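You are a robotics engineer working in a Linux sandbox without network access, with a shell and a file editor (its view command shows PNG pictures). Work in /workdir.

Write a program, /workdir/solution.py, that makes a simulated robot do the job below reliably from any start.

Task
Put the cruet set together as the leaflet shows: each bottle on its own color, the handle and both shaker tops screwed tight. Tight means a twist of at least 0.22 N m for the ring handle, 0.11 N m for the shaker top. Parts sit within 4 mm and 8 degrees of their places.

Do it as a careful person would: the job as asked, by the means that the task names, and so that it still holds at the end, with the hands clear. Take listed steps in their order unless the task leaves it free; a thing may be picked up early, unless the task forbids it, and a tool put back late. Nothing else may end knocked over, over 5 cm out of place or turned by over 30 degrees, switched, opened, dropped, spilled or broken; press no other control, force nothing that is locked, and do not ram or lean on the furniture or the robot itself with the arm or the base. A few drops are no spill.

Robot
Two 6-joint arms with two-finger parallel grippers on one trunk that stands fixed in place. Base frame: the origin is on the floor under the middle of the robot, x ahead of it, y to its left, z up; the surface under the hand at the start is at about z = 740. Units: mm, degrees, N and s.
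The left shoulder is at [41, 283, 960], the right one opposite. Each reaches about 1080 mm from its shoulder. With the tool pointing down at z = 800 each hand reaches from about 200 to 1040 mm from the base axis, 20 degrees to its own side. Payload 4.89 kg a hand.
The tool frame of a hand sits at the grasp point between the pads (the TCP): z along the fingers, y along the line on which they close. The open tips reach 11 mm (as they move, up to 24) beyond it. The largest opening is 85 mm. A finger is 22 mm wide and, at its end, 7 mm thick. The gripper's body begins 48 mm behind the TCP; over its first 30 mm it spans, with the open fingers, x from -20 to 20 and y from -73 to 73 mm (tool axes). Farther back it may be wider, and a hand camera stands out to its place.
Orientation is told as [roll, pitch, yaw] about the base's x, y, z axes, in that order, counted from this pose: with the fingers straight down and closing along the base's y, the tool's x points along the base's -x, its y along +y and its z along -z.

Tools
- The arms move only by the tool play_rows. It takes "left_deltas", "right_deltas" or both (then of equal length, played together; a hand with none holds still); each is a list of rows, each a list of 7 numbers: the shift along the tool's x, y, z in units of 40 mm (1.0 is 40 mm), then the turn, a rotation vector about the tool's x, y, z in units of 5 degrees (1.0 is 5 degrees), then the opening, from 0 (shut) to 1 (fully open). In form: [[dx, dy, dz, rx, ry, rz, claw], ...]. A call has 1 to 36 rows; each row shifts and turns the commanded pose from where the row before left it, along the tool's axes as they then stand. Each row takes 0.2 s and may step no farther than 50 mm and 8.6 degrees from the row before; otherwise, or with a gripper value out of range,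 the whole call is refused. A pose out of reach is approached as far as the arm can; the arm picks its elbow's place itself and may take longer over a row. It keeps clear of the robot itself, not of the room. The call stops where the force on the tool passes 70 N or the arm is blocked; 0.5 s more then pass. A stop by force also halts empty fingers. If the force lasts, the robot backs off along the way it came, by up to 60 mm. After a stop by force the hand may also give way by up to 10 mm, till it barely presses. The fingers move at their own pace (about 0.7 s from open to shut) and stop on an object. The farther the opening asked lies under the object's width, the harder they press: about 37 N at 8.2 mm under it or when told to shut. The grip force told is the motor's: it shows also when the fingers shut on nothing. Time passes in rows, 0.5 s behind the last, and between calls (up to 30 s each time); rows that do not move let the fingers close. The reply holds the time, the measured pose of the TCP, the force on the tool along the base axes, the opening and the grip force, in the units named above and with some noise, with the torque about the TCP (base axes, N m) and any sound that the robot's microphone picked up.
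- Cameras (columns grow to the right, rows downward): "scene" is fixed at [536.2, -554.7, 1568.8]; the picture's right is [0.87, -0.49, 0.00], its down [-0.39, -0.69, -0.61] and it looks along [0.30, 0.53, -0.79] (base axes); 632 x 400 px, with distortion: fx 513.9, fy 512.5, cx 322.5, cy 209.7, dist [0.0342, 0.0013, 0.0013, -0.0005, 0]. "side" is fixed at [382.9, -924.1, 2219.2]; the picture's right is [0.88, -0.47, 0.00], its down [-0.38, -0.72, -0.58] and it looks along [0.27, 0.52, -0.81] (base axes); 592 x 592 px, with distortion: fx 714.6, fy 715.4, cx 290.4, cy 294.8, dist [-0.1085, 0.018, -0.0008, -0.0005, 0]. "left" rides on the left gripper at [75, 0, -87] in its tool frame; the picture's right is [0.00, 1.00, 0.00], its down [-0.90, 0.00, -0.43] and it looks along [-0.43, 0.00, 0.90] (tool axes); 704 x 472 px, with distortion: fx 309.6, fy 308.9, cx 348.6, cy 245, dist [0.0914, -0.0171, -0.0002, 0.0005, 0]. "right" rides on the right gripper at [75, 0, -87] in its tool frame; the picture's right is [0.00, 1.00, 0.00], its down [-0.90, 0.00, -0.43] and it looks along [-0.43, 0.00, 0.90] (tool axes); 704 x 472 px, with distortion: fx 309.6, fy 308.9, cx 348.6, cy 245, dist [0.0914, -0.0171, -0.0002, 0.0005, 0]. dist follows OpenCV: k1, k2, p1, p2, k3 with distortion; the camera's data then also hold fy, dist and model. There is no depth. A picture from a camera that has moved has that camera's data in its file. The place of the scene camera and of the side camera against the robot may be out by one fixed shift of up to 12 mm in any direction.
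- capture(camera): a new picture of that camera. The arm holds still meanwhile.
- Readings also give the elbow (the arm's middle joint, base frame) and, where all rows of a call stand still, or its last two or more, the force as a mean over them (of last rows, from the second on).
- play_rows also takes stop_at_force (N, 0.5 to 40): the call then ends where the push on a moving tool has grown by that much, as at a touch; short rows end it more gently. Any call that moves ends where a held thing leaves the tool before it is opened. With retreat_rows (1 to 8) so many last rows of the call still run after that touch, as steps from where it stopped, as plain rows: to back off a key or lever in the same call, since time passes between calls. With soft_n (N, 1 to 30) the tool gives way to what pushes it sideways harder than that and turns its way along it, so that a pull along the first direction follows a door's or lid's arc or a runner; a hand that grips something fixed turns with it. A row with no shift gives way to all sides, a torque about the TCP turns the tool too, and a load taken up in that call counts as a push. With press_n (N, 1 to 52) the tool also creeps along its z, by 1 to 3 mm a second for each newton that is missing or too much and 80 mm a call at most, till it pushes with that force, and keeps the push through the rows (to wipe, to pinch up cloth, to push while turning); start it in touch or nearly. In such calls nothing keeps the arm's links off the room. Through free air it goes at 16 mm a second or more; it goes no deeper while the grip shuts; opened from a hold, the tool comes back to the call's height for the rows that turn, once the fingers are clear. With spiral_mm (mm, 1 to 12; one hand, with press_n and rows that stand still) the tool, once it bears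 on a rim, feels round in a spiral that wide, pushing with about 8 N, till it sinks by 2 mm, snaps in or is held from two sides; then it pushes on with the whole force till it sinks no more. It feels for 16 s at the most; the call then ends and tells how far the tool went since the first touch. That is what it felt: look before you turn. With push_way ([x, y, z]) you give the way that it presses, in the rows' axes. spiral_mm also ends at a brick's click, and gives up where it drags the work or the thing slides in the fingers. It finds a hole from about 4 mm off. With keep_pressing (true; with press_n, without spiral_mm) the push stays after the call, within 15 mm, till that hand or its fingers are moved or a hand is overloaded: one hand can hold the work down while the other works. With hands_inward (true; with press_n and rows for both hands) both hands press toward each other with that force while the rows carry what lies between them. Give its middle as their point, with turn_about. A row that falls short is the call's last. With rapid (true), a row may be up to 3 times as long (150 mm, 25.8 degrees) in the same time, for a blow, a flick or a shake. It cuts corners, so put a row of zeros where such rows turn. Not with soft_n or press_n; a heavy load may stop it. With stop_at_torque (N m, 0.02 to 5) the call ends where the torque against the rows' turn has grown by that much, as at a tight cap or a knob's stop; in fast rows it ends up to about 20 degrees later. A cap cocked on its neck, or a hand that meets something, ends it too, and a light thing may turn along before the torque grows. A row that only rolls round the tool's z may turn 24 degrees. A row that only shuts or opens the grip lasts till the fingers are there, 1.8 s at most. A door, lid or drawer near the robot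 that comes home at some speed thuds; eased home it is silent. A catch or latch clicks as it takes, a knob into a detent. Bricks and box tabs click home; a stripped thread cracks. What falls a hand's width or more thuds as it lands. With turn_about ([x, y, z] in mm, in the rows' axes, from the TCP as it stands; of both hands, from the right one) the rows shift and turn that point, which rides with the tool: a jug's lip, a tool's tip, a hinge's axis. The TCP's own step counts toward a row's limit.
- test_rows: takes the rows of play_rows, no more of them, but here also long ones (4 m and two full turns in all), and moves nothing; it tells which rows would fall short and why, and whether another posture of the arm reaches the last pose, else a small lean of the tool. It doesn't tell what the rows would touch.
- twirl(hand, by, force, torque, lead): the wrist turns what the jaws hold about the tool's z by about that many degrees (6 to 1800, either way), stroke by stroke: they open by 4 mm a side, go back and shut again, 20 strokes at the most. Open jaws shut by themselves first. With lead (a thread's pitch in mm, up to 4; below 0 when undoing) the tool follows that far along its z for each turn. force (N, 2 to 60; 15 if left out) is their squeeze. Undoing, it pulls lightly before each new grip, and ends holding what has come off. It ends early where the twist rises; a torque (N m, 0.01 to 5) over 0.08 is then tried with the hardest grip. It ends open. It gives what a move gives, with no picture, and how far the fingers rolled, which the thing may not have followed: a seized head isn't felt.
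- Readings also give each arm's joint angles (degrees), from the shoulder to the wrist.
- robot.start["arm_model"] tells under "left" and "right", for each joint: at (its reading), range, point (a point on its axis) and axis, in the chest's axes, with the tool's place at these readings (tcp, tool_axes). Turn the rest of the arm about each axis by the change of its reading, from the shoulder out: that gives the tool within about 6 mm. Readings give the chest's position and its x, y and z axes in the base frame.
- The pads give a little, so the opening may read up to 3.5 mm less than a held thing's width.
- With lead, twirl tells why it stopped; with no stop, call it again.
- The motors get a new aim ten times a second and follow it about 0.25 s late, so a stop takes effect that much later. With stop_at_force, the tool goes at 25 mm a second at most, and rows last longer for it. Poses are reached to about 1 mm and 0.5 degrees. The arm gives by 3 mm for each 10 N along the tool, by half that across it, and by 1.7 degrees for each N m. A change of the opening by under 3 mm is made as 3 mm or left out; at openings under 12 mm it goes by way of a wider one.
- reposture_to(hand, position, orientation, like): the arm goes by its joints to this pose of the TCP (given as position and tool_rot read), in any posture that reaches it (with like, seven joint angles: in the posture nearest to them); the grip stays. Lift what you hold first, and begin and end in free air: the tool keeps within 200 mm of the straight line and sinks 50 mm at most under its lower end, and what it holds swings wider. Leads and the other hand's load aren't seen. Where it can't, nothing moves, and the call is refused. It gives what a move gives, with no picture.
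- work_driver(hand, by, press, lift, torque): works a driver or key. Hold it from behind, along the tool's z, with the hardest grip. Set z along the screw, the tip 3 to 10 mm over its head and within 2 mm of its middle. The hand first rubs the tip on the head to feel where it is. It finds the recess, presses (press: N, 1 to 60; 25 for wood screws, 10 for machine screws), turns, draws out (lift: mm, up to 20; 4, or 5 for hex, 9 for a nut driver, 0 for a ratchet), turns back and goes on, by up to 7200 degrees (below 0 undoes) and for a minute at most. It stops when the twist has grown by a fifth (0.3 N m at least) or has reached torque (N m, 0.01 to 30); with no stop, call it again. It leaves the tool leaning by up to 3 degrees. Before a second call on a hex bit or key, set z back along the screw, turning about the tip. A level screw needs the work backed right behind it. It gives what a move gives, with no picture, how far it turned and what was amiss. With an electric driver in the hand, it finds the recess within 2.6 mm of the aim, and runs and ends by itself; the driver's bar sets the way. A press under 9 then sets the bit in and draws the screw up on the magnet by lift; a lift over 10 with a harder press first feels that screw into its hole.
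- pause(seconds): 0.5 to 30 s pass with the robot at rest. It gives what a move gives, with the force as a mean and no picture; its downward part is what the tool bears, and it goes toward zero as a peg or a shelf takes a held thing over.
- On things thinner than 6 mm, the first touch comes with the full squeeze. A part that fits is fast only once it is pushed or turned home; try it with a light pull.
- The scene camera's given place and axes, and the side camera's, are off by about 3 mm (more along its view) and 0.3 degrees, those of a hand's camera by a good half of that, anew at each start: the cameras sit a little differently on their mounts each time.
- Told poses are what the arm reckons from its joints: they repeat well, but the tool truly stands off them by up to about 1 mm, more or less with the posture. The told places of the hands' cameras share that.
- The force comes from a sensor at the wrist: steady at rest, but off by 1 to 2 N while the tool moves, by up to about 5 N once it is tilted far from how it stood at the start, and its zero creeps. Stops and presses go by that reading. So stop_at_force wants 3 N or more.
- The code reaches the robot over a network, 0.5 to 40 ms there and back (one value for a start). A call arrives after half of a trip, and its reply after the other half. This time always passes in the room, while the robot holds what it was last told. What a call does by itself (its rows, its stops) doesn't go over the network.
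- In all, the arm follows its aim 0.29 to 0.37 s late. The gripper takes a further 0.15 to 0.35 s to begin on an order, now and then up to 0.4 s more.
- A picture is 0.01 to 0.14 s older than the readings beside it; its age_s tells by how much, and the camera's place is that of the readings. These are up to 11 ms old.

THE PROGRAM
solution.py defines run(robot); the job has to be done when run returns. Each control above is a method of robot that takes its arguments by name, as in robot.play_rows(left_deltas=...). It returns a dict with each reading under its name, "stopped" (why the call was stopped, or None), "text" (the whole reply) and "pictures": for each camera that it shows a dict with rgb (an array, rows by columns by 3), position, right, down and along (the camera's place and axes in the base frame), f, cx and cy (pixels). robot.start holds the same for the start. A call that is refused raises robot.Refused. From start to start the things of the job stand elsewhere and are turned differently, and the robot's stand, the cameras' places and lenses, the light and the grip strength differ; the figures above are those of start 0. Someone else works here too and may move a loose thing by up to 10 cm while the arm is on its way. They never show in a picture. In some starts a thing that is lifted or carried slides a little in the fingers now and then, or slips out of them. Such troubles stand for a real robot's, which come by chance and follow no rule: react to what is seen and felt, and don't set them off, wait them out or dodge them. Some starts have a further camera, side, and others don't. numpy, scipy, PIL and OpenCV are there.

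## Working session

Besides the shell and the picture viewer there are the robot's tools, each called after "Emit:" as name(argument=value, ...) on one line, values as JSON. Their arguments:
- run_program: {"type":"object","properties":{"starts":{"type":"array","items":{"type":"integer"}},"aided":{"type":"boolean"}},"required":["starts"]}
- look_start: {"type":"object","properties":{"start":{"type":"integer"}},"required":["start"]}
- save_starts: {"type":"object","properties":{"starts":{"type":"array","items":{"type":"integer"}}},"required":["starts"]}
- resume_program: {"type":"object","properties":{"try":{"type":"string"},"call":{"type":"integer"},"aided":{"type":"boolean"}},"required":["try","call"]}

Start 0 reads:
clock: 0.0
left_position: [515.3, 220.4, 1087.8]
left_tool_rot: [0.0, 0.0, 0.0]
left_ft_force: [0.0, 0.0, 0.0]
left_torque: [0.0, 0.0, 0.0]
left_gripper_width: 85.2
left_finger_force: 0.0
left_joint angles: [8.0, -1.3, 0.0, 99.4, 98.1, 90.0, 8.0]
left_elbow: [50.0, 413.8, 1384.8]
right_position: [521.7, -300.6, 1045.4]
right_tool_rot: [-0.1, -0.1, 0.0]
right_ft_force: [0.0, 0.0, 0.0]
right_torque: [0.0, 0.0, 0.0]
right_gripper_width: 85.2
right_finger_force: 0.1
right_joint angles: [-1.8, -3.0, 0.0, 107.3, 104.4, 90.1, -1.8]
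right_elbow: [38.0, -412.0, 1383.9]
chest position: [-0.2, 0.1, 960.1]
chest axes: [[1.0, 0.0, 0.0], [0.0, 1.0, 0.0], [0.0, 0.0, 1.0]]
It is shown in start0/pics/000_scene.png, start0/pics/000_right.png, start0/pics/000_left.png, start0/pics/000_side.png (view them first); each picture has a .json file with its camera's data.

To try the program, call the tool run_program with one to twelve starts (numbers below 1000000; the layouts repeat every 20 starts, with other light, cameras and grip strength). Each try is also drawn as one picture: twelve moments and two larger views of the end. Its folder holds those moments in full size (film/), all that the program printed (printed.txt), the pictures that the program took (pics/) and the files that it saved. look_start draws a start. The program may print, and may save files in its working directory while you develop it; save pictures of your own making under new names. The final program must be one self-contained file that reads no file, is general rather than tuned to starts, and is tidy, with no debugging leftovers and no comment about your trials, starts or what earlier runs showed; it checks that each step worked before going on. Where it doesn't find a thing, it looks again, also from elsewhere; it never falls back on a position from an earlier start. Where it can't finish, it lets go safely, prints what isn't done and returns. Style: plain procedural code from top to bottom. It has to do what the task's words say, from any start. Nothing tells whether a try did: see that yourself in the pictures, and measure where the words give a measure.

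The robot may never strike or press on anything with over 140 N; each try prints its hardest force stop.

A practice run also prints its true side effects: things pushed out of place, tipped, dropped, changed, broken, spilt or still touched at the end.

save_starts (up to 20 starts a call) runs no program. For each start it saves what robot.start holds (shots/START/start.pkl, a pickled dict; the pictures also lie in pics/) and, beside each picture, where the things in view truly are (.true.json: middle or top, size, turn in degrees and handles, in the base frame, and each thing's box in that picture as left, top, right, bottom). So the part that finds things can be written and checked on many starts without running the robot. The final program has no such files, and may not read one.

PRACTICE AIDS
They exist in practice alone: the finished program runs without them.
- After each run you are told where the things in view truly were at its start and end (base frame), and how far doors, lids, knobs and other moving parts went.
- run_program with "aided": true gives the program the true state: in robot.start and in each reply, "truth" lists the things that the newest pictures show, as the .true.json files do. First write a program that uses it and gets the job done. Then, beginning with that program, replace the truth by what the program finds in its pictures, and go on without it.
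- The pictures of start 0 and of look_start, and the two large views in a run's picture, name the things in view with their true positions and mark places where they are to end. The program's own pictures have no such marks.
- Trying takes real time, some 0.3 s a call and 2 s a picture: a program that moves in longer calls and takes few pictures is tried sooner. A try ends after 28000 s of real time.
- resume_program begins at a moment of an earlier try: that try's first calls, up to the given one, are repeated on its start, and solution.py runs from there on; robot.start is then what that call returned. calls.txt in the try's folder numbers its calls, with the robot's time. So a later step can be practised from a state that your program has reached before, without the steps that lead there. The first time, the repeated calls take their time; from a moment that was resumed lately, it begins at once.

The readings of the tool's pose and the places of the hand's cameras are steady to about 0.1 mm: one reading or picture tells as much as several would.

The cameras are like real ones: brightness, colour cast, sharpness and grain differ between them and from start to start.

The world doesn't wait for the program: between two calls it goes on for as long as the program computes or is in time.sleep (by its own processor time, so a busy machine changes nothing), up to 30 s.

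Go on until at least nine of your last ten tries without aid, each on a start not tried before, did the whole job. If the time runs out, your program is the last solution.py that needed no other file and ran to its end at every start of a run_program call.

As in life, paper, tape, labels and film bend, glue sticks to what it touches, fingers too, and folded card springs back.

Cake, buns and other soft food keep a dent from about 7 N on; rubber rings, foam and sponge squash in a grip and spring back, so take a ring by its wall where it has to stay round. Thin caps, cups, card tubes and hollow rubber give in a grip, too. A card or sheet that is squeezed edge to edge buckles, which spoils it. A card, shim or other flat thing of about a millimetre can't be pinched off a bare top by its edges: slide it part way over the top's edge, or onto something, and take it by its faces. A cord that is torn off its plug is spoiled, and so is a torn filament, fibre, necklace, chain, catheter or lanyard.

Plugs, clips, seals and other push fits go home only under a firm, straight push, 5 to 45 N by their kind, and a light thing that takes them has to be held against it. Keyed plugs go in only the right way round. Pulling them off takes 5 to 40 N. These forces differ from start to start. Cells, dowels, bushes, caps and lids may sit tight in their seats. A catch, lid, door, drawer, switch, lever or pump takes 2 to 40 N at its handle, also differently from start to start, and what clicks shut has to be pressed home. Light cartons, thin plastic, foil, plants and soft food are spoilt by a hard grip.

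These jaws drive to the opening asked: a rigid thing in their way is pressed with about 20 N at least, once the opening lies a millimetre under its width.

```bash
cd /workdir; ls -laR . | head -50; cat start0/pics/*.json; nproc; python -V; pip list 2>/dev/null
```

```text
.:
total 16
drwxr-xr-x  4 agent agent 4096 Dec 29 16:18 .
drwxr-xr-x 22 root  root  4096 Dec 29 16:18 ..
drwxr-xr-x  2 agent agent 4096 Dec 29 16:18 pics
drwxr-xr-x  3 agent agent 4096 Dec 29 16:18 start0

./pics:
total 8
drwxr-xr-x 2 agent agent 4096 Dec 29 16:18 .
drwxr-xr-x 4 agent agent 4096 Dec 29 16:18 ..

./start0:
total 12
drwxr-xr-x 3 agent agent 4096 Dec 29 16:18 .
drwxr-xr-x 4 agent agent 4096 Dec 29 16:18 ..
drwxr-xr-x 2 agent agent 4096 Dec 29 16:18 pics

./start0/pics:
total 1792
drwxr-xr-x 2 agent agent   4096 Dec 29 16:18 .
drwxr-xr-x 3 agent agent   4096 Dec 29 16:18 ..
-rw-r--r-- 1 agent agent    274 Jan  1  1970 000_left.json
-rw-r--r-- 1 agent agent 432905 Jan  1  1970 000_left.png
-rw-r--r-- 1 agent agent    275 Jan  1  1970 000_right.json
-rw-r--r-- 1 agent agent 423211 Jan  1  1970 000_right.png
-rw-r--r-- 1 agent agent    275 Jan  1  1970 000_scene.json
-rw-r--r-- 1 agent agent 402056 Jan  1  1970 000_scene.png
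-rw-r--r-- 1 agent agent    275 Jan  1  1970 000_side.json
-rw-r--r-- 1 agent agent 542898 Jan  1  1970 000_side.png
{"position": [439.9, 220.9, 1174.9], "right": [-0.0006, 1.0, -0.0017], "down": [0.9022, 0.0013, 0.4313], "along": [0.4313, -0.0013, -0.9022], "f": 309.6, "cx": 348.6, "cy": 245.0, "fy": 308.9, "dist": [0.0914, -0.0171, -0.0002, 0.0005, 0], "model": "radial", "age_s": 0.031}{"position": [446.2, -300.7, 1131.5], "right": [-0.0005, 1.0, -0.0029], "down": [0.9016, 0.0016, 0.4326], "along": [0.4326, -0.0025, -0.9016], "f": 309.6, "cx": 348.6, "cy": 245.0, "fy": 308.9, "dist": [0.0914, -0.0171, -0.0002, 0.0005, 0], "model": "radial", "age_s": 0.049}{"position": [536.2, -554.7, 1568.8], "right": [0.8718, -0.4899, 0.0], "down": [-0.3888, -0.6918, -0.6085], "along": [0.2981, 0.5305, -0.7935], "f": 513.9, "cx": 322.5, "cy": 209.7, "fy": 512.5, "dist": [0.0342, 0.0013, 0.0013, -0.0005, 0], "model": "radial", "age_s": 0.033}{"position": [382.9, -924.1, 2219.2], "right": [0.8839, -0.4676, 0.0], "down": [-0.3792, -0.7169, -0.585], "along": [0.2735, 0.5171, -0.8111], "f": 714.6, "cx": 290.4, "cy": 294.8, "fy": 715.4, "dist": [-0.1085, 0.018, -0.0008, -0.0005, 0], "model": "radial", "age_s": 0.026}2
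Python 3.13.15
```

View /workdir/start0/pics/000_scene.png

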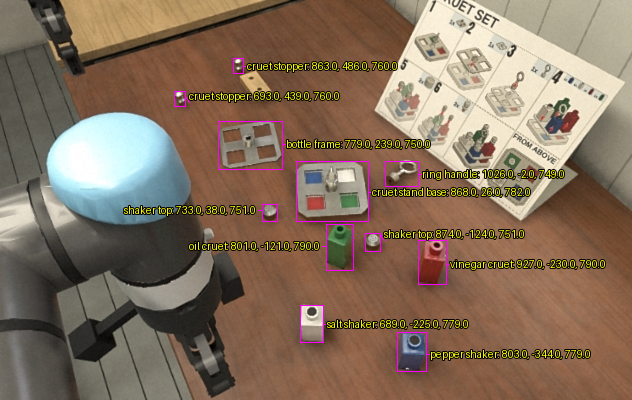

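View /workdir/start0/pics/000_right.png

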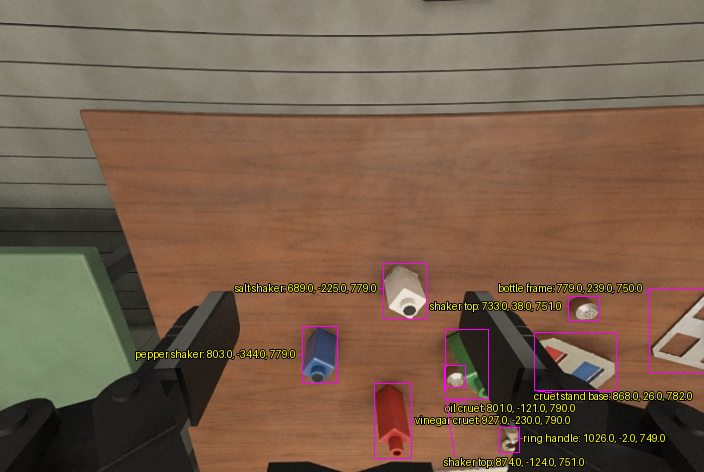

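View /workdir/start0/pics/000_left.png

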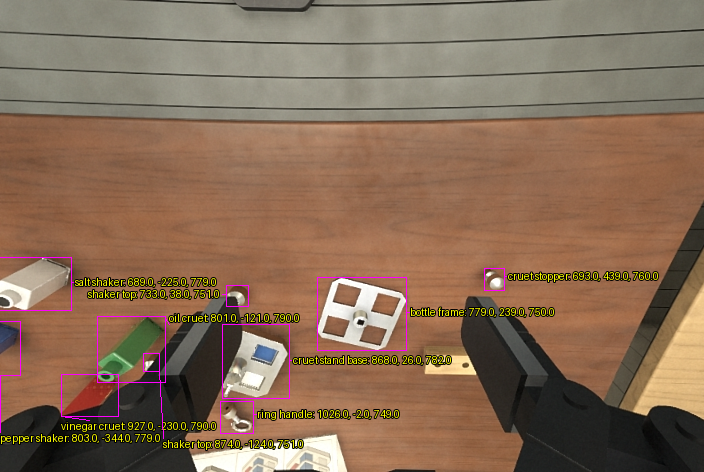

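View /workdir/start0/pics/000_side.png

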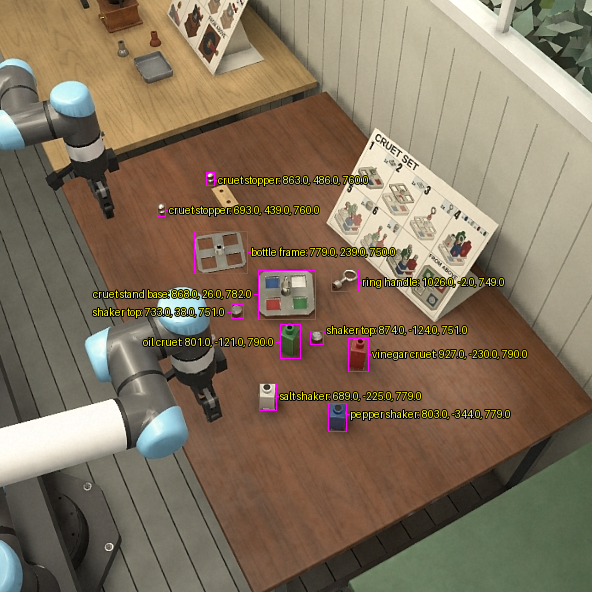

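Emit:
save_starts(starts=[0,1,2,3,4,5,6,7,8,9,10,11,12,13,14,15,16,17,18,19])

```text
shots/0: start.pkl, pics/000_scene.true.json, pics/000_right.true.json, pics/000_left.true.json, pics/000_side.true.json
shots/1: start.pkl, pics/000_scene.true.json, pics/000_right.true.json, pics/000_left.true.json, pics/000_side.true.json
shots/2: start.pkl, pics/000_scene.true.json, pics/000_right.true.json, pics/000_left.true.json, pics/000_side.true.json
shots/3: start.pkl, pics/000_scene.true.json, pics/000_right.true.json, pics/000_left.true.json, pics/000_side.true.json
shots/4: start.pkl, pics/000_scene.true.json, pics/000_right.true.json, pics/000_left.true.json, pics/000_side.true.json
shots/5: start.pkl, pics/000_scene.true.json, pics/000_right.true.json, pics/000_left.true.json, pics/000_side.true.json
shots/6: start.pkl, pics/000_scene.true.json, pics/000_right.true.json, pics/000_left.true.json, pics/000_side.true.json
shots/7: start.pkl, pics/000_scene.true.json, pics/000_right.true.json, pics/000_left.true.json, pics/000_side.true.json
shots/8: start.pkl, pics/000_scene.true.json, pics/000_right.true.json, pics/000_left.true.json, pics/000_side.true.json
shots/9: start.pkl, pics/000_scene.true.json, pics/000_right.true.json, pics/000_left.true.json, pics/000_side.true.json
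shots/10: start.pkl, pics/000_scene.true.json, pics/000_right.true.json, pics/000_left.true.json, pics/000_side.true.json
shots/11: start.pkl, pics/000_scene.true.json, pics/000_right.true.json, pics/000_left.true.json, pics/000_side.true.json
shots/12: start.pkl, pics/000_scene.true.json, pics/000_right.true.json, pics/000_left.true.json, pics/000_side.true.json
shots/13: start.pkl, pics/000_scene.true.json, pics/000_right.true.json, pics/000_left.true.json, pics/000_side.true.json
shots/14: start.pkl, pics/000_scene.true.json, pics/000_right.true.json, pics/000_left.true.json, pics/000_side.true.json
shots/15: start.pkl, pics/000_scene.true.json, pics/000_right.true.json, pics/000_left.true.json, pics/000_side.true.json
shots/16: start.pkl, pics/000_scene.true.json, pics/000_right.true.json, pics/000_left.true.json, pics/000_side.true.json
shots/17: start.pkl, pics/000_scene.true.json, pics/000_right.true.json, pics/000_left.true.json, pics/000_side.true.json
shots/18: start.pkl, pics/000_scene.true.json, pics/000_right.true.json, pics/000_left.true.json, pics/000_side.true.json
shots/19: start.pkl, pics/000_scene.true.json, pics/000_right.true.json, pics/000_left.true.json, pics/000_side.true.json
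```

```bash
cd /workdir; ls -R shots/0 shots/1; cat shots/0/pics/000_side.true.json; python -c "
import pickle
s=pickle.load(open('shots/0/start.pkl','rb'))
for k,v in s.items():
    if k=='pictures':
        for c,p in v.items(): print(c,{a:(b if a!='rgb' else b.shape) for a,b in p.items()})
    else: print(k,repr(v))
import cv2,scipy,numpy,PIL
print(cv2.__version__,scipy.__version__,numpy.__version__,PIL.__version__)
"; free -g; python -c "import matplotlib" ; which gcc g++
```

```text
shots/0:
pics
start.pkl

shots/0/pics:
000_left.json
000_left.png
000_left.true.json
000_right.json
000_right.png
000_right.true.json
000_scene.json
000_scene.png
000_scene.true.json
000_side.json
000_side.png
000_side.true.json

shots/1:
pics
start.pkl

shots/1/pics:
000_left.json
000_left.png
000_left.true.json
000_right.json
000_right.png
000_right.true.json
000_scene.json
000_scene.png
000_scene.true.json
000_side.json
000_side.png
000_side.true.json
{"time_s": 0.0, "things": [{"name": "cruet stand base", "centre": [868.0, 26.0, 782.0], "size": [140.0, 140.0, 84.0], "yaw": 155.0, "tilt": 0, "foot_top_z": [740.0, 824.0], "box": [258, 270, 315, 319]}, {"name": "bottle frame", "centre": [779.0, 239.0, 750.0], "size": [128.0, 128.0, 21.0], "yaw": -106.0, "tilt": 0, "foot_top_z": [740.0, 761.0], "box": [194, 231, 247, 273]}, {"name": "oil cruet", "centre": [801.0, -121.0, 790.0], "size": [36.0, 36.0, 100.0], "yaw": -145.0, "tilt": 0, "foot_top_z": [740.0, 840.0], "box": [280, 324, 300, 358]}, {"name": "cruet stopper", "centre": [863.0, 486.0, 760.0], "size": [21.0, 21.0, 41.0], "yaw": 53.0, "tilt": 0, "foot_top_z": [740.0, 781.0], "box": [206, 172, 214, 185]}, {"name": "vinegar cruet", "centre": [927.0, -230.0, 790.0], "size": [36.0, 36.0, 100.0], "yaw": 51.0, "tilt": 0, "foot_top_z": [740.0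, 840.0], "box": [348, 338, 368, 371]}, {"name": "cruet stopper", "centre": [693.0, 439.0, 760.0], "size": [21.0, 21.0, 41.0], "yaw": 51.0, "tilt": 0, "foot_top_z": [740.0, 781.0], "box": [157, 203, 165, 216]}, {"name": "salt shaker", "centre": [689.0, -225.0, 779.0], "size": [36.0, 36.0, 78.0], "yaw": 149.0, "tilt": 0, "foot_top_z": [740.0, 818.0], "box": [259, 383, 276, 410]}, {"name": "pepper shaker", "centre": [803.0, -344.0, 779.0], "size": [36.0, 36.0, 78.0], "yaw": 147.0, "tilt": 0, "foot_top_z": [740.0, 818.0], "box": [328, 403, 346, 431]}, {"name": "ring handle", "centre": [1026.0, -2.0, 749.0], "size": [44.0, 24.0, 84.0], "yaw": 107.0, "tilt": 97, "foot_top_z": [731.0, 766.0], "box": [331, 269, 358, 291]}, {"name": "shaker top", "centre": [874.0, -124.0, 751.0], "size": [29.0, 29.0, 22.0], "yaw": 136.0, "tilt": 0, "foot_top_z": [740.0, 762.0], "box": [310, 331, 323, 344]}, {"name": "shaker top", "centre": [733.0, 38.0, 751.0], "size": [29.0, 29.0, 22.0], "yaw": 60.0, "tilt": 0, "foot_top_z": [740.0, 762.0], "box": [231, 304, 243, 318]}]}stopped None
text 'clock: 0.0\nleft_position: [515.3, 220.4, 1087.8]\nleft_tool_rot: [0.0, 0.0, 0.0]\nleft_ft_force: [0.0, 0.0, 0.0]\nleft_torque: [0.0, 0.0, 0.0]\nleft_gripper_width: 85.2\nleft_finger_force: 0.0\nleft_joint angles: [8.0, -1.3, 0.0, 99.4, 98.1, 90.0, 8.0]\nleft_elbow: [50.0, 413.8, 1384.8]\nright_position: [521.7, -300.6, 1045.4]\nright_tool_rot: [-0.1, -0.1, 0.0]\nright_ft_force: [0.0, 0.0, 0.0]\nright_torque: [0.0, 0.0, 0.0]\nright_gripper_width: 85.2\nright_finger_force: 0.1\nright_joint angles: [-1.8, -3.0, 0.0, 107.3, 104.4, 90.1, -1.8]\nright_elbow: [38.0, -412.0, 1383.9]\nchest position: [-0.2, 0.1, 960.1]\nchest axes: [[1.0, 0.0, 0.0], [0.0, 1.0, 0.0], [0.0, 0.0, 1.0]]'
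clock 0.0
left_position [515.3, 220.4, 1087.8]
left_tool_rot [0.0, 0.0, 0.0]
left_ft_force [0.0, 0.0, 0.0]
left_torque [0.0, 0.0, 0.0]
left_gripper_width 85.2
left_finger_force 0.0
left_joint angles [8.0, -1.3, 0.0, 99.4, 98.1, 90.0, 8.0]
left_elbow [50.0, 413.8, 1384.8]
right_position [521.7, -300.6, 1045.4]
right_tool_rot [-0.1, -0.1, 0.0]
right_ft_force [0.0, 0.0, 0.0]
right_torque [0.0, 0.0, 0.0]
right_gripper_width 85.2
right_finger_force 0.1
right_joint angles [-1.8, -3.0, 0.0, 107.3, 104.4, 90.1, -1.8]
right_elbow [38.0, -412.0, 1383.9]
chest position [-0.2, 0.1, 960.1]
chest axes [[1.0, 0.0, 0.0], [0.0, 1.0, 0.0], [0.0, 0.0, 1.0]]
scene {'position': array([ 536.2, -554.7, 1568.8]), 'right': array([ 0.8718, -0.4899,  0.    ]), 'down': array([-0.3888, -0.6918, -0.6085]), 'along': array([ 0.2981,  0.5305, -0.7935]), 'f': 513.9, 'cx': 322.5, 'cy': 209.7, 'fy': 512.5, 'dist': array([ 0.0342,  0.0013,  0.0013, -0.0005,  0.    ]), 'model': 'radial', 'age_s': 0.033, 'rgb': (400, 632, 3)}
right {'position': array([ 446.2, -300.7, 1131.5]), 'right': array([-5.0e-04,  1.0e+00, -2.9e-03]), 'down': array([0.9016, 0.0016, 0.4326]), 'along': array([ 0.4326, -0.0025, -0.9016]), 'f': 309.6, 'cx': 348.6, 'cy': 245.0, 'fy': 308.9, 'dist': array([ 0.0914, -0.0171, -0.0002,  0.0005,  0.    ]), 'model': 'radial', 'age_s': 0.049, 'rgb': (472, 704, 3)}
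left {'position': array([ 439.9,  220.9, 1174.9]), 'right': array([-6.0e-04,  1.0e+00, -1.7e-03]), 'down': array([0.9022, 0.0013, 0.4313]), 'along': array([ 0.4313, -0.0013, -0.9022]), 'f': 309.6, 'cx': 348.6, 'cy': 245.0, 'fy': 308.9, 'dist': array([ 0.0914, -0.0171, -0.0002,  0.0005,  0.    ]), 'model': 'radial', 'age_s': 0.031, 'rgb': (472, 704, 3)}
side {'position': array([ 382.9, -924.1, 2219.2]), 'right': array([ 0.8839, -0.4676,  0.    ]), 'down': array([-0.3792, -0.7169, -0.585 ]), 'along': array([ 0.2735,  0.5171, -0.8111]), 'f': 714.6, 'cx': 290.4, 'cy': 294.8, 'fy': 715.4, 'dist': array([-0.1085,  0.018 , -0.0008, -0.0005,  0.    ]), 'model': 'radial', 'age_s': 0.026, 'rgb': (592, 592, 3)}
arm_model {'left': {'at': [8.02, -1.26, 0.0, 99.35, 98.07, 90.0, 8.03], 'range': [[-170.0, 170.0], [-95.0, 112.0], [0.0, 0.0], [2.0, 164.0], [-66.0, 273.0], [-170.0, 170.0], [-175.0, 175.0]], 'point': [[60.0, 420.0, 0.0], [40.8, 283.3, 0.0], [40.8, 283.3, 0.0], [49.8, 414.4, 424.9], [434.1, 360.2, 369.7], [416.4, 234.5, 369.7], [515.3, 220.5, 269.7]], 'axis': [[0.0, 0.0, -1.0], [0.1395, 0.9902, 0.0], [0.0, 0.0, 0.0], [0.1395, 0.9902, 0.0], [-0.1395, -0.9902, 0.0], [0.9902, -0.1395, -0.0004], [0.0004, 0.0, 1.0]], 'slides': [False, False, False, False, False, False, False], 'tcp': [515.3, 220.5, 127.6], 'tool_axes': [[-1.0, -0.0002, 0.0004], [-0.0002, 1.0, 0.0], [-0.0004, 0.0, -1.0]]}, 'right': {'at': [-1.79, -3.02, 0.0, 107.34, 104.39, 90.07, -1.77], 'range': [[-170.0, 170.0], [-95.0, 112.0], [0.0, 0.0], [2.0, 164.0], [-66.0, 273.0], [-170.0, 170.0], [-175.0, 175.0]], 'point': [[60.0, -420.0, 0.0], [64.3, -282.1, 0.0], [64.3, -282.1, 0.0], [37.9, -412.3, 424.4], [417.5, -424.2, 327.4], [421.5, -297.2, 327.4], [521.5, -300.5, 227.6]], 'axis': [[0.0, 0.0, 1.0], [0.0312, 0.9995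, 0.0], [0.0, 0.0, 0.0], [0.0312, 0.9995, 0.0], [-0.0312, -0.9995, 0.0], [-0.9995, 0.0312, -0.0012], [0.0011, -0.0012, -1.0]], 'slides': [False, False, False, False, False, False, False], 'tcp': [521.7, -300.6, 85.5], 'tool_axes': [[-1.0, 0.0002, -0.0011], [0.0002, 1.0, -0.0012], [0.0011, -0.0012, -1.0]]}}
4.12.0 1.16.1 2.3.5 12.3.0
               total        used        free      shared  buff/cache   available
Mem:               3           0           3           0           0           3
Swap:              0           0           0Traceback (most recent call last):
  File "<string>", line 1, in <module>
    import matplotlib
ModuleNotFoundError: No module named 'matplotlib'
which: no gcc in (/usr/local/sbin:/usr/local/bin:/usr/sbin:/usr/bin:/sbin:/bin)
which: no g++ in (/usr/local/sbin:/usr/local/bin:/usr/sbin:/usr/bin:/sbin:/bin)
```

```bash
cd /workdir; mkdir -p dev; cat > dev/mont.py <<'E'
import sys,cv2,numpy as np
def mont(ims,cols,out,scale=1.0):
    ims=[cv2.resize(i,None,fx=scale,fy=scale,interpolation=cv2.INTER_AREA if scale<1 else cv2.INTER_CUBIC) if scale!=1 else i for i in ims]
    h=max(i.shape[0] for i in ims);w=max(i.shape[1] for i in ims)
    rows=(len(ims)+cols-1)//cols
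    M=np.zeros((rows*h,cols*w,3),np.uint8)
    for k,i in enumerate(ims):
        if i.ndim==2: i=cv2.cvtColor(i,cv2.COLOR_GRAY2BGR)
        M[k//cols*h:k//cols*h+i.shape[0],k%cols*w:k%cols*w+i.shape[1]]=i
    cv2.imwrite(out,M)
if __name__=='__main__':
    mont([cv2.imread(f) for f in sys.argv[4:]],int(sys.argv[2]),sys.argv[1],float(sys.argv[3]))
E
python dev/mont.py dev/m1.png 3 1 shots/{0,1,2,3,4,5,6,7,8}/pics/000_scene.png
python dev/mont.py dev/m2.png 3 1 shots/{9,10,11,12,13,14,15,16,17,18,19}/pics/000_scene.png
python - <<'E'
import json,glob,pickle
for s in range(20):
    T={}
    for f in sorted(glob.glob(f'shots/{s}/pics/*.true.json')):
        for t in json.load(open(f))['things']:
            T[(t['name'],tuple(t['centre']))]=t
    st=pickle.load(open(f'shots/{s}/start.pkl','rb'))
    print('---',s,list(st['pictures']),st['left_position'],st['right_position'],st['chest position'],[p['rgb'].shape[:2] for p in st['pictures'].values()],[p['f'] for p in st['pictures'].values()])
    print('   '+'; '.join(f"{t['name'].split()[0][:3]+t['name'].split()[1][:4]} {[int(x) for x in t['centre']]} y{t['yaw']:.0f}"+(f" t{t['tilt']}" if t['tilt'] else '') for k,t in sorted(T.items())))
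    if s<4: print({t['name']:t['size'] for t in T.values()})
E
```

```text
--- 0 ['scene', 'right', 'left', 'side'] [515.3, 220.4, 1087.8] [521.7, -300.6, 1045.4] [-0.2, 0.1, 960.1] [(400, 632), (472, 704), (472, 704), (592, 592)] [513.9, 309.6, 309.6, 714.6]
   botfram [779, 239, 750] y-106; crustan [868, 26, 782] y155; crustop [693, 439, 760] y51; crustop [863, 486, 760] y53; oilcrue [801, -121, 790] y-145; pepshak [803, -344, 779] y147; rinhand [1026, -2, 749] y107 t97; salshak [689, -225, 779] y149; shatop [733, 38, 751] y60; shatop [874, -124, 751] y136; vincrue [927, -230, 790] y51
{'cruet stand base': [140.0, 140.0, 84.0], 'bottle frame': [128.0, 128.0, 21.0], 'oil cruet': [36.0, 36.0, 100.0], 'cruet stopper': [21.0, 21.0, 41.0], 'vinegar cruet': [36.0, 36.0, 100.0], 'salt shaker': [36.0, 36.0, 78.0], 'pepper shaker': [36.0, 36.0, 78.0], 'ring handle': [44.0, 24.0, 84.0], 'shaker top': [29.0, 29.0, 22.0]}
--- 1 ['scene', 'right', 'left', 'side'] [551.6, 95.6, 1101.3] [515.0, -310.7, 1084.5] [-0.2, 0.0, 959.9] [(400, 632), (472, 704), (472, 704), (592, 592)] [448.9, 309.6, 309.6, 470.0]
   botfram [778, 58, 750] y0; crustan [834, -131, 782] y-87; crustop [592, 171, 760] y122; crustop [882, 120, 760] y-32; oilcrue [949, -74, 790] y-117; pepshak [664, -63, 779] y18; rinhand [651, 255, 749] y25 t97; salshak [686, -246, 779] y144; shatop [897, -581, 751] y-113; shatop [908, -263, 751] y126; vincrue [770, -304, 790] y31
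{'cruet stand base': [140.0, 140.0, 84.0], 'bottle frame': [128.0, 128.0, 21.0], 'oil cruet': [36.0, 36.0, 100.0], 'cruet stopper': [21.0, 21.0, 41.0], 'vinegar cruet': [36.0, 36.0, 100.0], 'salt shaker': [36.0, 36.0, 78.0], 'pepper shaker': [36.0, 36.0, 78.0], 'ring handle': [44.0, 24.0, 84.0], 'shaker top': [29.0, 29.0, 22.0]}
--- 2 ['scene', 'right', 'left', 'side'] [663.6, 334.9, 992.5] [609.1, -172.4, 1077.9] [0.1, -0.0, 960.0] [(400, 632), (472, 704), (472, 704), (592, 592)] [548.3, 309.6, 309.6, 461.2]
   botfram [828, 269, 750] y-5; crustan [663, 71, 782] y-17; crustop [856, 100, 760] y-140; crustop [929, 532, 760] y4; oilcrue [832, -242, 790] y111; pepshak [873, -55, 779] y-116; rinhand [612, 460, 749] y2 t97; salshak [938, 201, 779] y-176; shatop [884, 21, 751] y-9; shatop [955, -165, 751] y156; stohold [820, 500, 751] y-90; vincrue [631, -192, 790] y108
{'cruet stand base': [140.0, 140.0, 84.0], 'bottle frame': [128.0, 128.0, 21.0], 'oil cruet': [36.0, 36.0, 100.0], 'cruet stopper': [21.0, 21.0, 41.0], 'vinegar cruet': [36.0, 36.0, 100.0], 'salt shaker': [36.0, 36.0, 78.0], 'pepper shaker': [36.0, 36.0, 78.0], 'ring handle': [44.0, 24.0, 84.0], 'shaker top': [29.0, 29.0, 22.0], 'stopper holder': [90.0, 44.0, 22.0]}
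--- 3 ['scene', 'right', 'left', 'side'] [662.5, 405.3, 1081.9] [527.3, -189.9, 1058.0] [-0.1, -0.4, 959.9] [(400, 632), (472, 704), (472, 704), (592, 592)] [555.9, 309.6, 309.6, 704.0]
   botfram [648, 327, 750] y13; crustan [773, 67, 782] y29; crustop [934, 237, 760] y107; crustop [961, 361, 760] y-149; oilcrue [950, 311, 790] y-178; pepshak [947, 116, 779] y165; rinhand [951, 565, 749] y157 t97; salshak [949, 36, 779] y-101; shatop [621, -119, 751] y-111; shatop [851, -91, 751] y-153; stohold [820, 500, 751] y-90; vincrue [934, -273, 790] y109
{'cruet stand base': [140.0, 140.0, 84.0], 'bottle frame': [128.0, 128.0, 21.0], 'oil cruet': [36.0, 36.0, 100.0], 'cruet stopper': [21.0, 21.0, 41.0], 'vinegar cruet': [36.0, 36.0, 100.0], 'salt shaker': [36.0, 36.0, 78.0], 'pepper shaker': [36.0, 36.0, 78.0], 'ring handle': [44.0, 24.0, 84.0], 'shaker top': [29.0, 29.0, 22.0], 'stopper holder': [90.0, 44.0, 22.0]}
--- 4 ['scene', 'right', 'left', 'side'] [528.2, 187.2, 1057.6] [572.4, -331.8, 1002.1] [0.1, -0.1, 960.0] [(400, 632), (472, 704), (472, 704), (592, 592)] [458.5, 309.6, 309.6, 670.5]
   botfram [794, 251, 750] y172; crustan [862, 47, 782] y-89; crustop [623, 286, 760] y-40; crustop [684, 63, 760] y-28; oilcrue [781, -370, 790] y-41; pepshak [790, -267, 779] y-126; rinhand [987, 110, 749] y-163 t97; salshak [714, 5, 779] y-80; shatop [752, -50, 751] y104; shatop [810, -60, 751] y-107; vincrue [752, -123, 790] y84
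--- 5 ['scene', 'right', 'left', 'side'] [537.5, 157.5, 1011.3] [551.3, -386.8, 1010.7] [0.3, -0.1, 960.0] [(400, 632), (472, 704), (472, 704), (592, 592)] [454.6, 309.6, 309.6, 492.1]
   botfram [894, 97, 750] y14; crustan [856, -83, 782] y-171; crustop [779, 131, 760] y-41; crustop [881, 288, 760] y109; oilcrue [645, -227, 790] y79; pepshak [837, -263, 779] y159; rinhand [827, 381, 749] y-96 t97; salshak [636, -139, 779] y108; shatop [673, -285, 751] y-11; shatop [818, -326, 751] y120; stohold [820, 250, 751] y-90; vincrue [882, -421, 790] y-135
--- 6 ['scene', 'right', 'left', 'side'] [593.4, 234.2, 1020.1] [687.7, -322.8, 1065.3] [0.1, -0.0, 960.2] [(400, 632), (472, 704), (472, 704), (592, 592)] [555.9, 309.6, 309.6, 545.9]
   botfram [736, 169, 750] y11; crustan [686, -49, 782] y2; crustop [881, 430, 760] y55; crustop [960, 255, 760] y-27; oilcrue [781, -211, 790] y-127; pepshak [810, -288, 779] y-125; rinhand [882, 121, 749] y-169 t97; salshak [841, -18, 779] y-131; shatop [851, -201, 751] y-9; shatop [960, -110, 751] y-121; stohold [820, 350, 751] y-90; vincrue [815, -137, 790] y164
--- 7 ['scene', 'right', 'left', 'side'] [596.8, 362.0, 987.8] [708.0, -267.0, 1012.7] [0.0, -0.1, 960.0] [(400, 632), (472, 704), (472, 704), (592, 592)] [517.8, 309.6, 309.6, 556.7]
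   botfram [672, 348, 750] y49; crustan [914, 207, 782] y-103; crustop [659, 474, 760] y26; crustop [921, 385, 760] y-162; oilcrue [773, 174, 790] y-30; pepshak [712, 84, 779] y150; rinhand [918, 61, 749] y-177 t97; salshak [792, 107, 779] y-84; shatop [598, -147, 751] y-129; shatop [751, -61, 751] y-34; stohold [820, 500, 751] y-90; vincrue [847, -52, 790] y7
--- 8 ['scene', 'right', 'left', 'side'] [688.6, 329.4, 1053.4] [718.8, -321.4, 997.8] [-0.0, -0.1, 960.0] [(400, 632), (472, 704), (472, 704), (592, 592)] [494.8, 309.6, 309.6, 582.8]
   botfram [981, 418, 750] y-18; crustan [857, 56, 782] y-99; crustop [791, 557, 760] y135; crustop [971, 53, 760] y-53; oilcrue [695, 43, 790] y67; pepshak [610, -289, 779] y-117; rinhand [907, 242, 749] y30 t97; salshak [908, -235, 779] y-2; shatop [691, -26, 751] y58; shatop [784, -108, 751] y165; stohold [820, 450, 751] y-90; vincrue [921, -108, 790] y-169
--- 9 ['scene', 'right', 'left', 'side'] [656.7, 333.7, 991.9] [598.8, -236.9, 1010.8] [0.1, 0.0, 960.0] [(400, 632), (472, 704), (472, 704), (592, 592)] [555.9, 309.6, 309.6, 547.4]
   botfram [648, 275, 750] y-176; crustan [757, 71, 782] y-164; crustop [964, 266, 760] y156; crustop [1003, 352, 760] y-11; oilcrue [900, -306, 790] y-121; pepshak [866, -190, 779] y-58; rinhand [908, 239, 749] y-1 t97; salshak [636, -66, 779] y-177; shatop [711, -71, 751] y-91; shatop [733, -120, 751] y-62; stohold [820, 400, 751] y-90; vincrue [897, -52, 790] y-155
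--- 10 ['scene', 'right', 'left', 'side'] [710.3, 344.4, 1036.1] [630.5, -237.2, 1046.3] [0.1, -0.0, 960.2] [(400, 632), (472, 704), (472, 704), (592, 592)] [555.9, 309.6, 309.6, 517.5]
   botfram [651, 153, 750] y4; crustan [867, 12, 782] y178; crustop [905, 412, 760] y0; crustop [971, -8, 760] y-152; oilcrue [785, -176, 790] y19; pepshak [802, -270, 779] y71; rinhand [900, 244, 749] y-98 t97; salshak [667, -91, 779] y148; shatop [896, -264, 751] y-164; shatop [975, -198, 751] y-100; stohold [820, 350, 751] y-90; vincrue [721, -22, 790] y-162
--- 11 ['scene', 'right', 'left', 'side'] [538.0, 157.9, 1060.1] [664.6, -374.9, 1034.4] [0.2, 0.0, 960.0] [(400, 632), (472, 704), (472, 704), (592, 592)] [385.1, 309.6, 309.6, 530.7]
   botfram [635, 82, 750] y133; crustan [899, 30, 782] y-164; crustop [659, 219, 760] y-158; crustop [791, 246, 760] y139; oilcrue [732, -380, 790] y-160; pepshak [776, 91, 779] y11; rinhand [914, 396, 749] y-27 t97; salshak [732, -59, 779] y-158; shatop [572, -137, 751] y-87; shatop [833, -339, 751] y-32; vincrue [907, -229, 790] y119
--- 12 ['scene', 'right', 'left', 'side'] [571.4, 210.8, 1009.4] [523.3, -200.8, 1021.1] [0.2, 0.2, 960.1] [(400, 632), (472, 704), (472, 704), (592, 592)] [464.3, 309.6, 309.6, 561.3]
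   botfram [847, 282, 750] y-86; crustan [782, 73, 782] y105; crustop [678, 538, 760] y43; crustop [735, 479, 760] y12; oilcrue [861, -96, 790] y-99; pepshak [982, -29, 779] y80; rinhand [673, 243, 749] y91 t97; salshak [696, -230, 779] y-30; shatop [683, -54, 751] y133; shatop [865, -168, 751] y-124; stohold [820, 450, 751] y-90; vincrue [974, 130, 790] y53
--- 13 ['scene', 'right', 'left', 'side'] [581.9, 174.3, 1066.9] [686.5, -372.4, 1042.4] [0.1, -0.0, 959.9] [(400, 632), (472, 704), (472, 704), (592, 592)] [437.4, 309.6, 309.6, 714.6]
   botfram [727, 242, 750] y130; crustan [709, 22, 782] y-163; crustop [865, 328, 760] y31; crustop [960, 270, 760] y172; oilcrue [569, -213, 790] y84; pepshak [869, -260, 779] y24; rinhand [920, 171, 749] y107 t97; salshak [844, 75, 779] y-39; shatop [636, -129, 751] y178; shatop [929, 73, 751] y134; vincrue [864, -20, 790] y-19
--- 14 ['scene', 'right', 'left', 'side'] [544.2, 135.0, 1019.2] [686.8, -312.6, 1023.5] [-0.0, 0.1, 960.2] [(400, 632), (472, 704), (472, 704), (592, 592)] [391.3, 309.6, 309.6, 714.6]
   botfram [628, 220, 750] y-73; crustan [849, 65, 782] y-174; crustop [758, 517, 760] y49; crustop [815, 333, 760] y60; oilcrue [958, -273, 790] y38; pepshak [601, 57, 779] y78; rinhand [848, 244, 749] y-93 t97; salshak [808, -118, 779] y29; shatop [744, -190, 751] y-65; shatop [961, -61, 751] y-41; vincrue [879, -282, 790] y86
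--- 15 ['scene', 'right', 'left', 'side'] [399.9, 594.2, 1004.1] [523.7, -199.8, 1057.0] [-0.1, 0.2, 960.0] [(400, 632), (472, 704), (472, 704), (592, 592)] [540.1, 309.6, 309.6, 691.4]
   botfram [625, 258, 750] y96; crustan [882, 59, 782] y168; crustop [845, 360, 760] y15; crustop [941, 409, 760] y115; oilcrue [796, -229, 790] y-70; pepshak [739, -47, 779] y65; rinhand [863, 254, 749] y33 t97; salshak [860, -267, 779] y-93; shatop [588, -147, 751] y82; shatop [930, -179, 751] y49; vincrue [902, -90, 790] y153
--- 16 ['scene', 'right', 'left', 'side'] [689.4, 348.2, 987.3] [655.9, -345.7, 1091.7] [0.1, -0.1, 959.9] [(400, 632), (472, 704), (472, 704), (592, 592)] [399.6, 309.6, 309.6, 714.6]
   botfram [785, 210, 750] y-107; crustan [658, 22, 782] y-78; crustop [934, 275, 760] y-130; crustop [972, 87, 760] y123; oilcrue [876, 80, 790] y113; pepshak [972, -413, 779] y54; rinhand [905, -108, 749] y163 t97; salshak [788, 35, 779] y-48; shatop [640, -146, 751] y-65; shatop [893, -215, 751] y-59; stohold [820, 350, 751] y-90; vincrue [959, -10, 790] y-2
--- 17 ['scene', 'right', 'left', 'side'] [587.9, 349.2, 1019.7] [532.0, -177.0, 1053.2] [0.1, 0.0, 959.8] [(400, 632), (472, 704), (472, 704), (592, 592)] [391.3, 309.6, 309.6, 654.5]
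   botfram [719, 291, 750] y68; crustan [833, 105, 782] y-90; crustop [795, 541, 760] y158; crustop [918, 416, 760] y166; oilcrue [724, -228, 790] y-31; pepshak [936, -43, 779] y-126; rinhand [895, 307, 749] y142 t97; salshak [806, -51, 779] y-103; shatop [664, -34, 751] y-156; shatop [823, -204, 751] y54; stohold [820, 450, 751] y-90; vincrue [670, 77, 790] y-34
--- 18 ['scene', 'right', 'left', 'side'] [490.5, 336.9, 986.0] [406.5, -579.5, 983.0] [-0.1, 0.0, 960.2] [(400, 632), (472, 704), (472, 704), (592, 592)] [555.9, 309.6, 309.6, 714.6]
   botfram [614, 340, 750] y15; crustan [828, 216, 782] y20; crustop [673, 78, 760] y73; crustop [959, 288, 760] y27; oilcrue [943, 71, 790] y33; pepshak [979, -101, 779] y-13; rinhand [937, 407, 749] y-80 t97; salshak [829, -194, 779] y153; shatop [759, 29, 751] y65; shatop [806, -113, 751] y57; stohold [820, 450, 751] y-90; vincrue [725, -119, 790] y-31
--- 19 ['scene', 'right', 'left', 'side'] [540.4, 147.8, 1034.9] [622.5, -299.2, 1023.1] [-0.1, -0.1, 959.8] [(400, 632), (472, 704), (472, 704), (592, 592)] [478.8, 309.6, 309.6, 551.4]
   botfram [623, 216, 750] y2; crustan [876, 57, 782] y-82; crustop [878, 395, 760] y-164; crustop [949, 474, 760] y111; oilcrue [749, -201, 790] y12; pepshak [808, -311, 779] y131; rinhand [900, 207, 749] y-156 t97; salshak [700, -265, 779] y-18; shatop [895, -130, 751] y167; shatop [989, -371, 751] y-96; stohold [820, 350, 751] y-90; vincrue [684, 5, 790] y-62
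```

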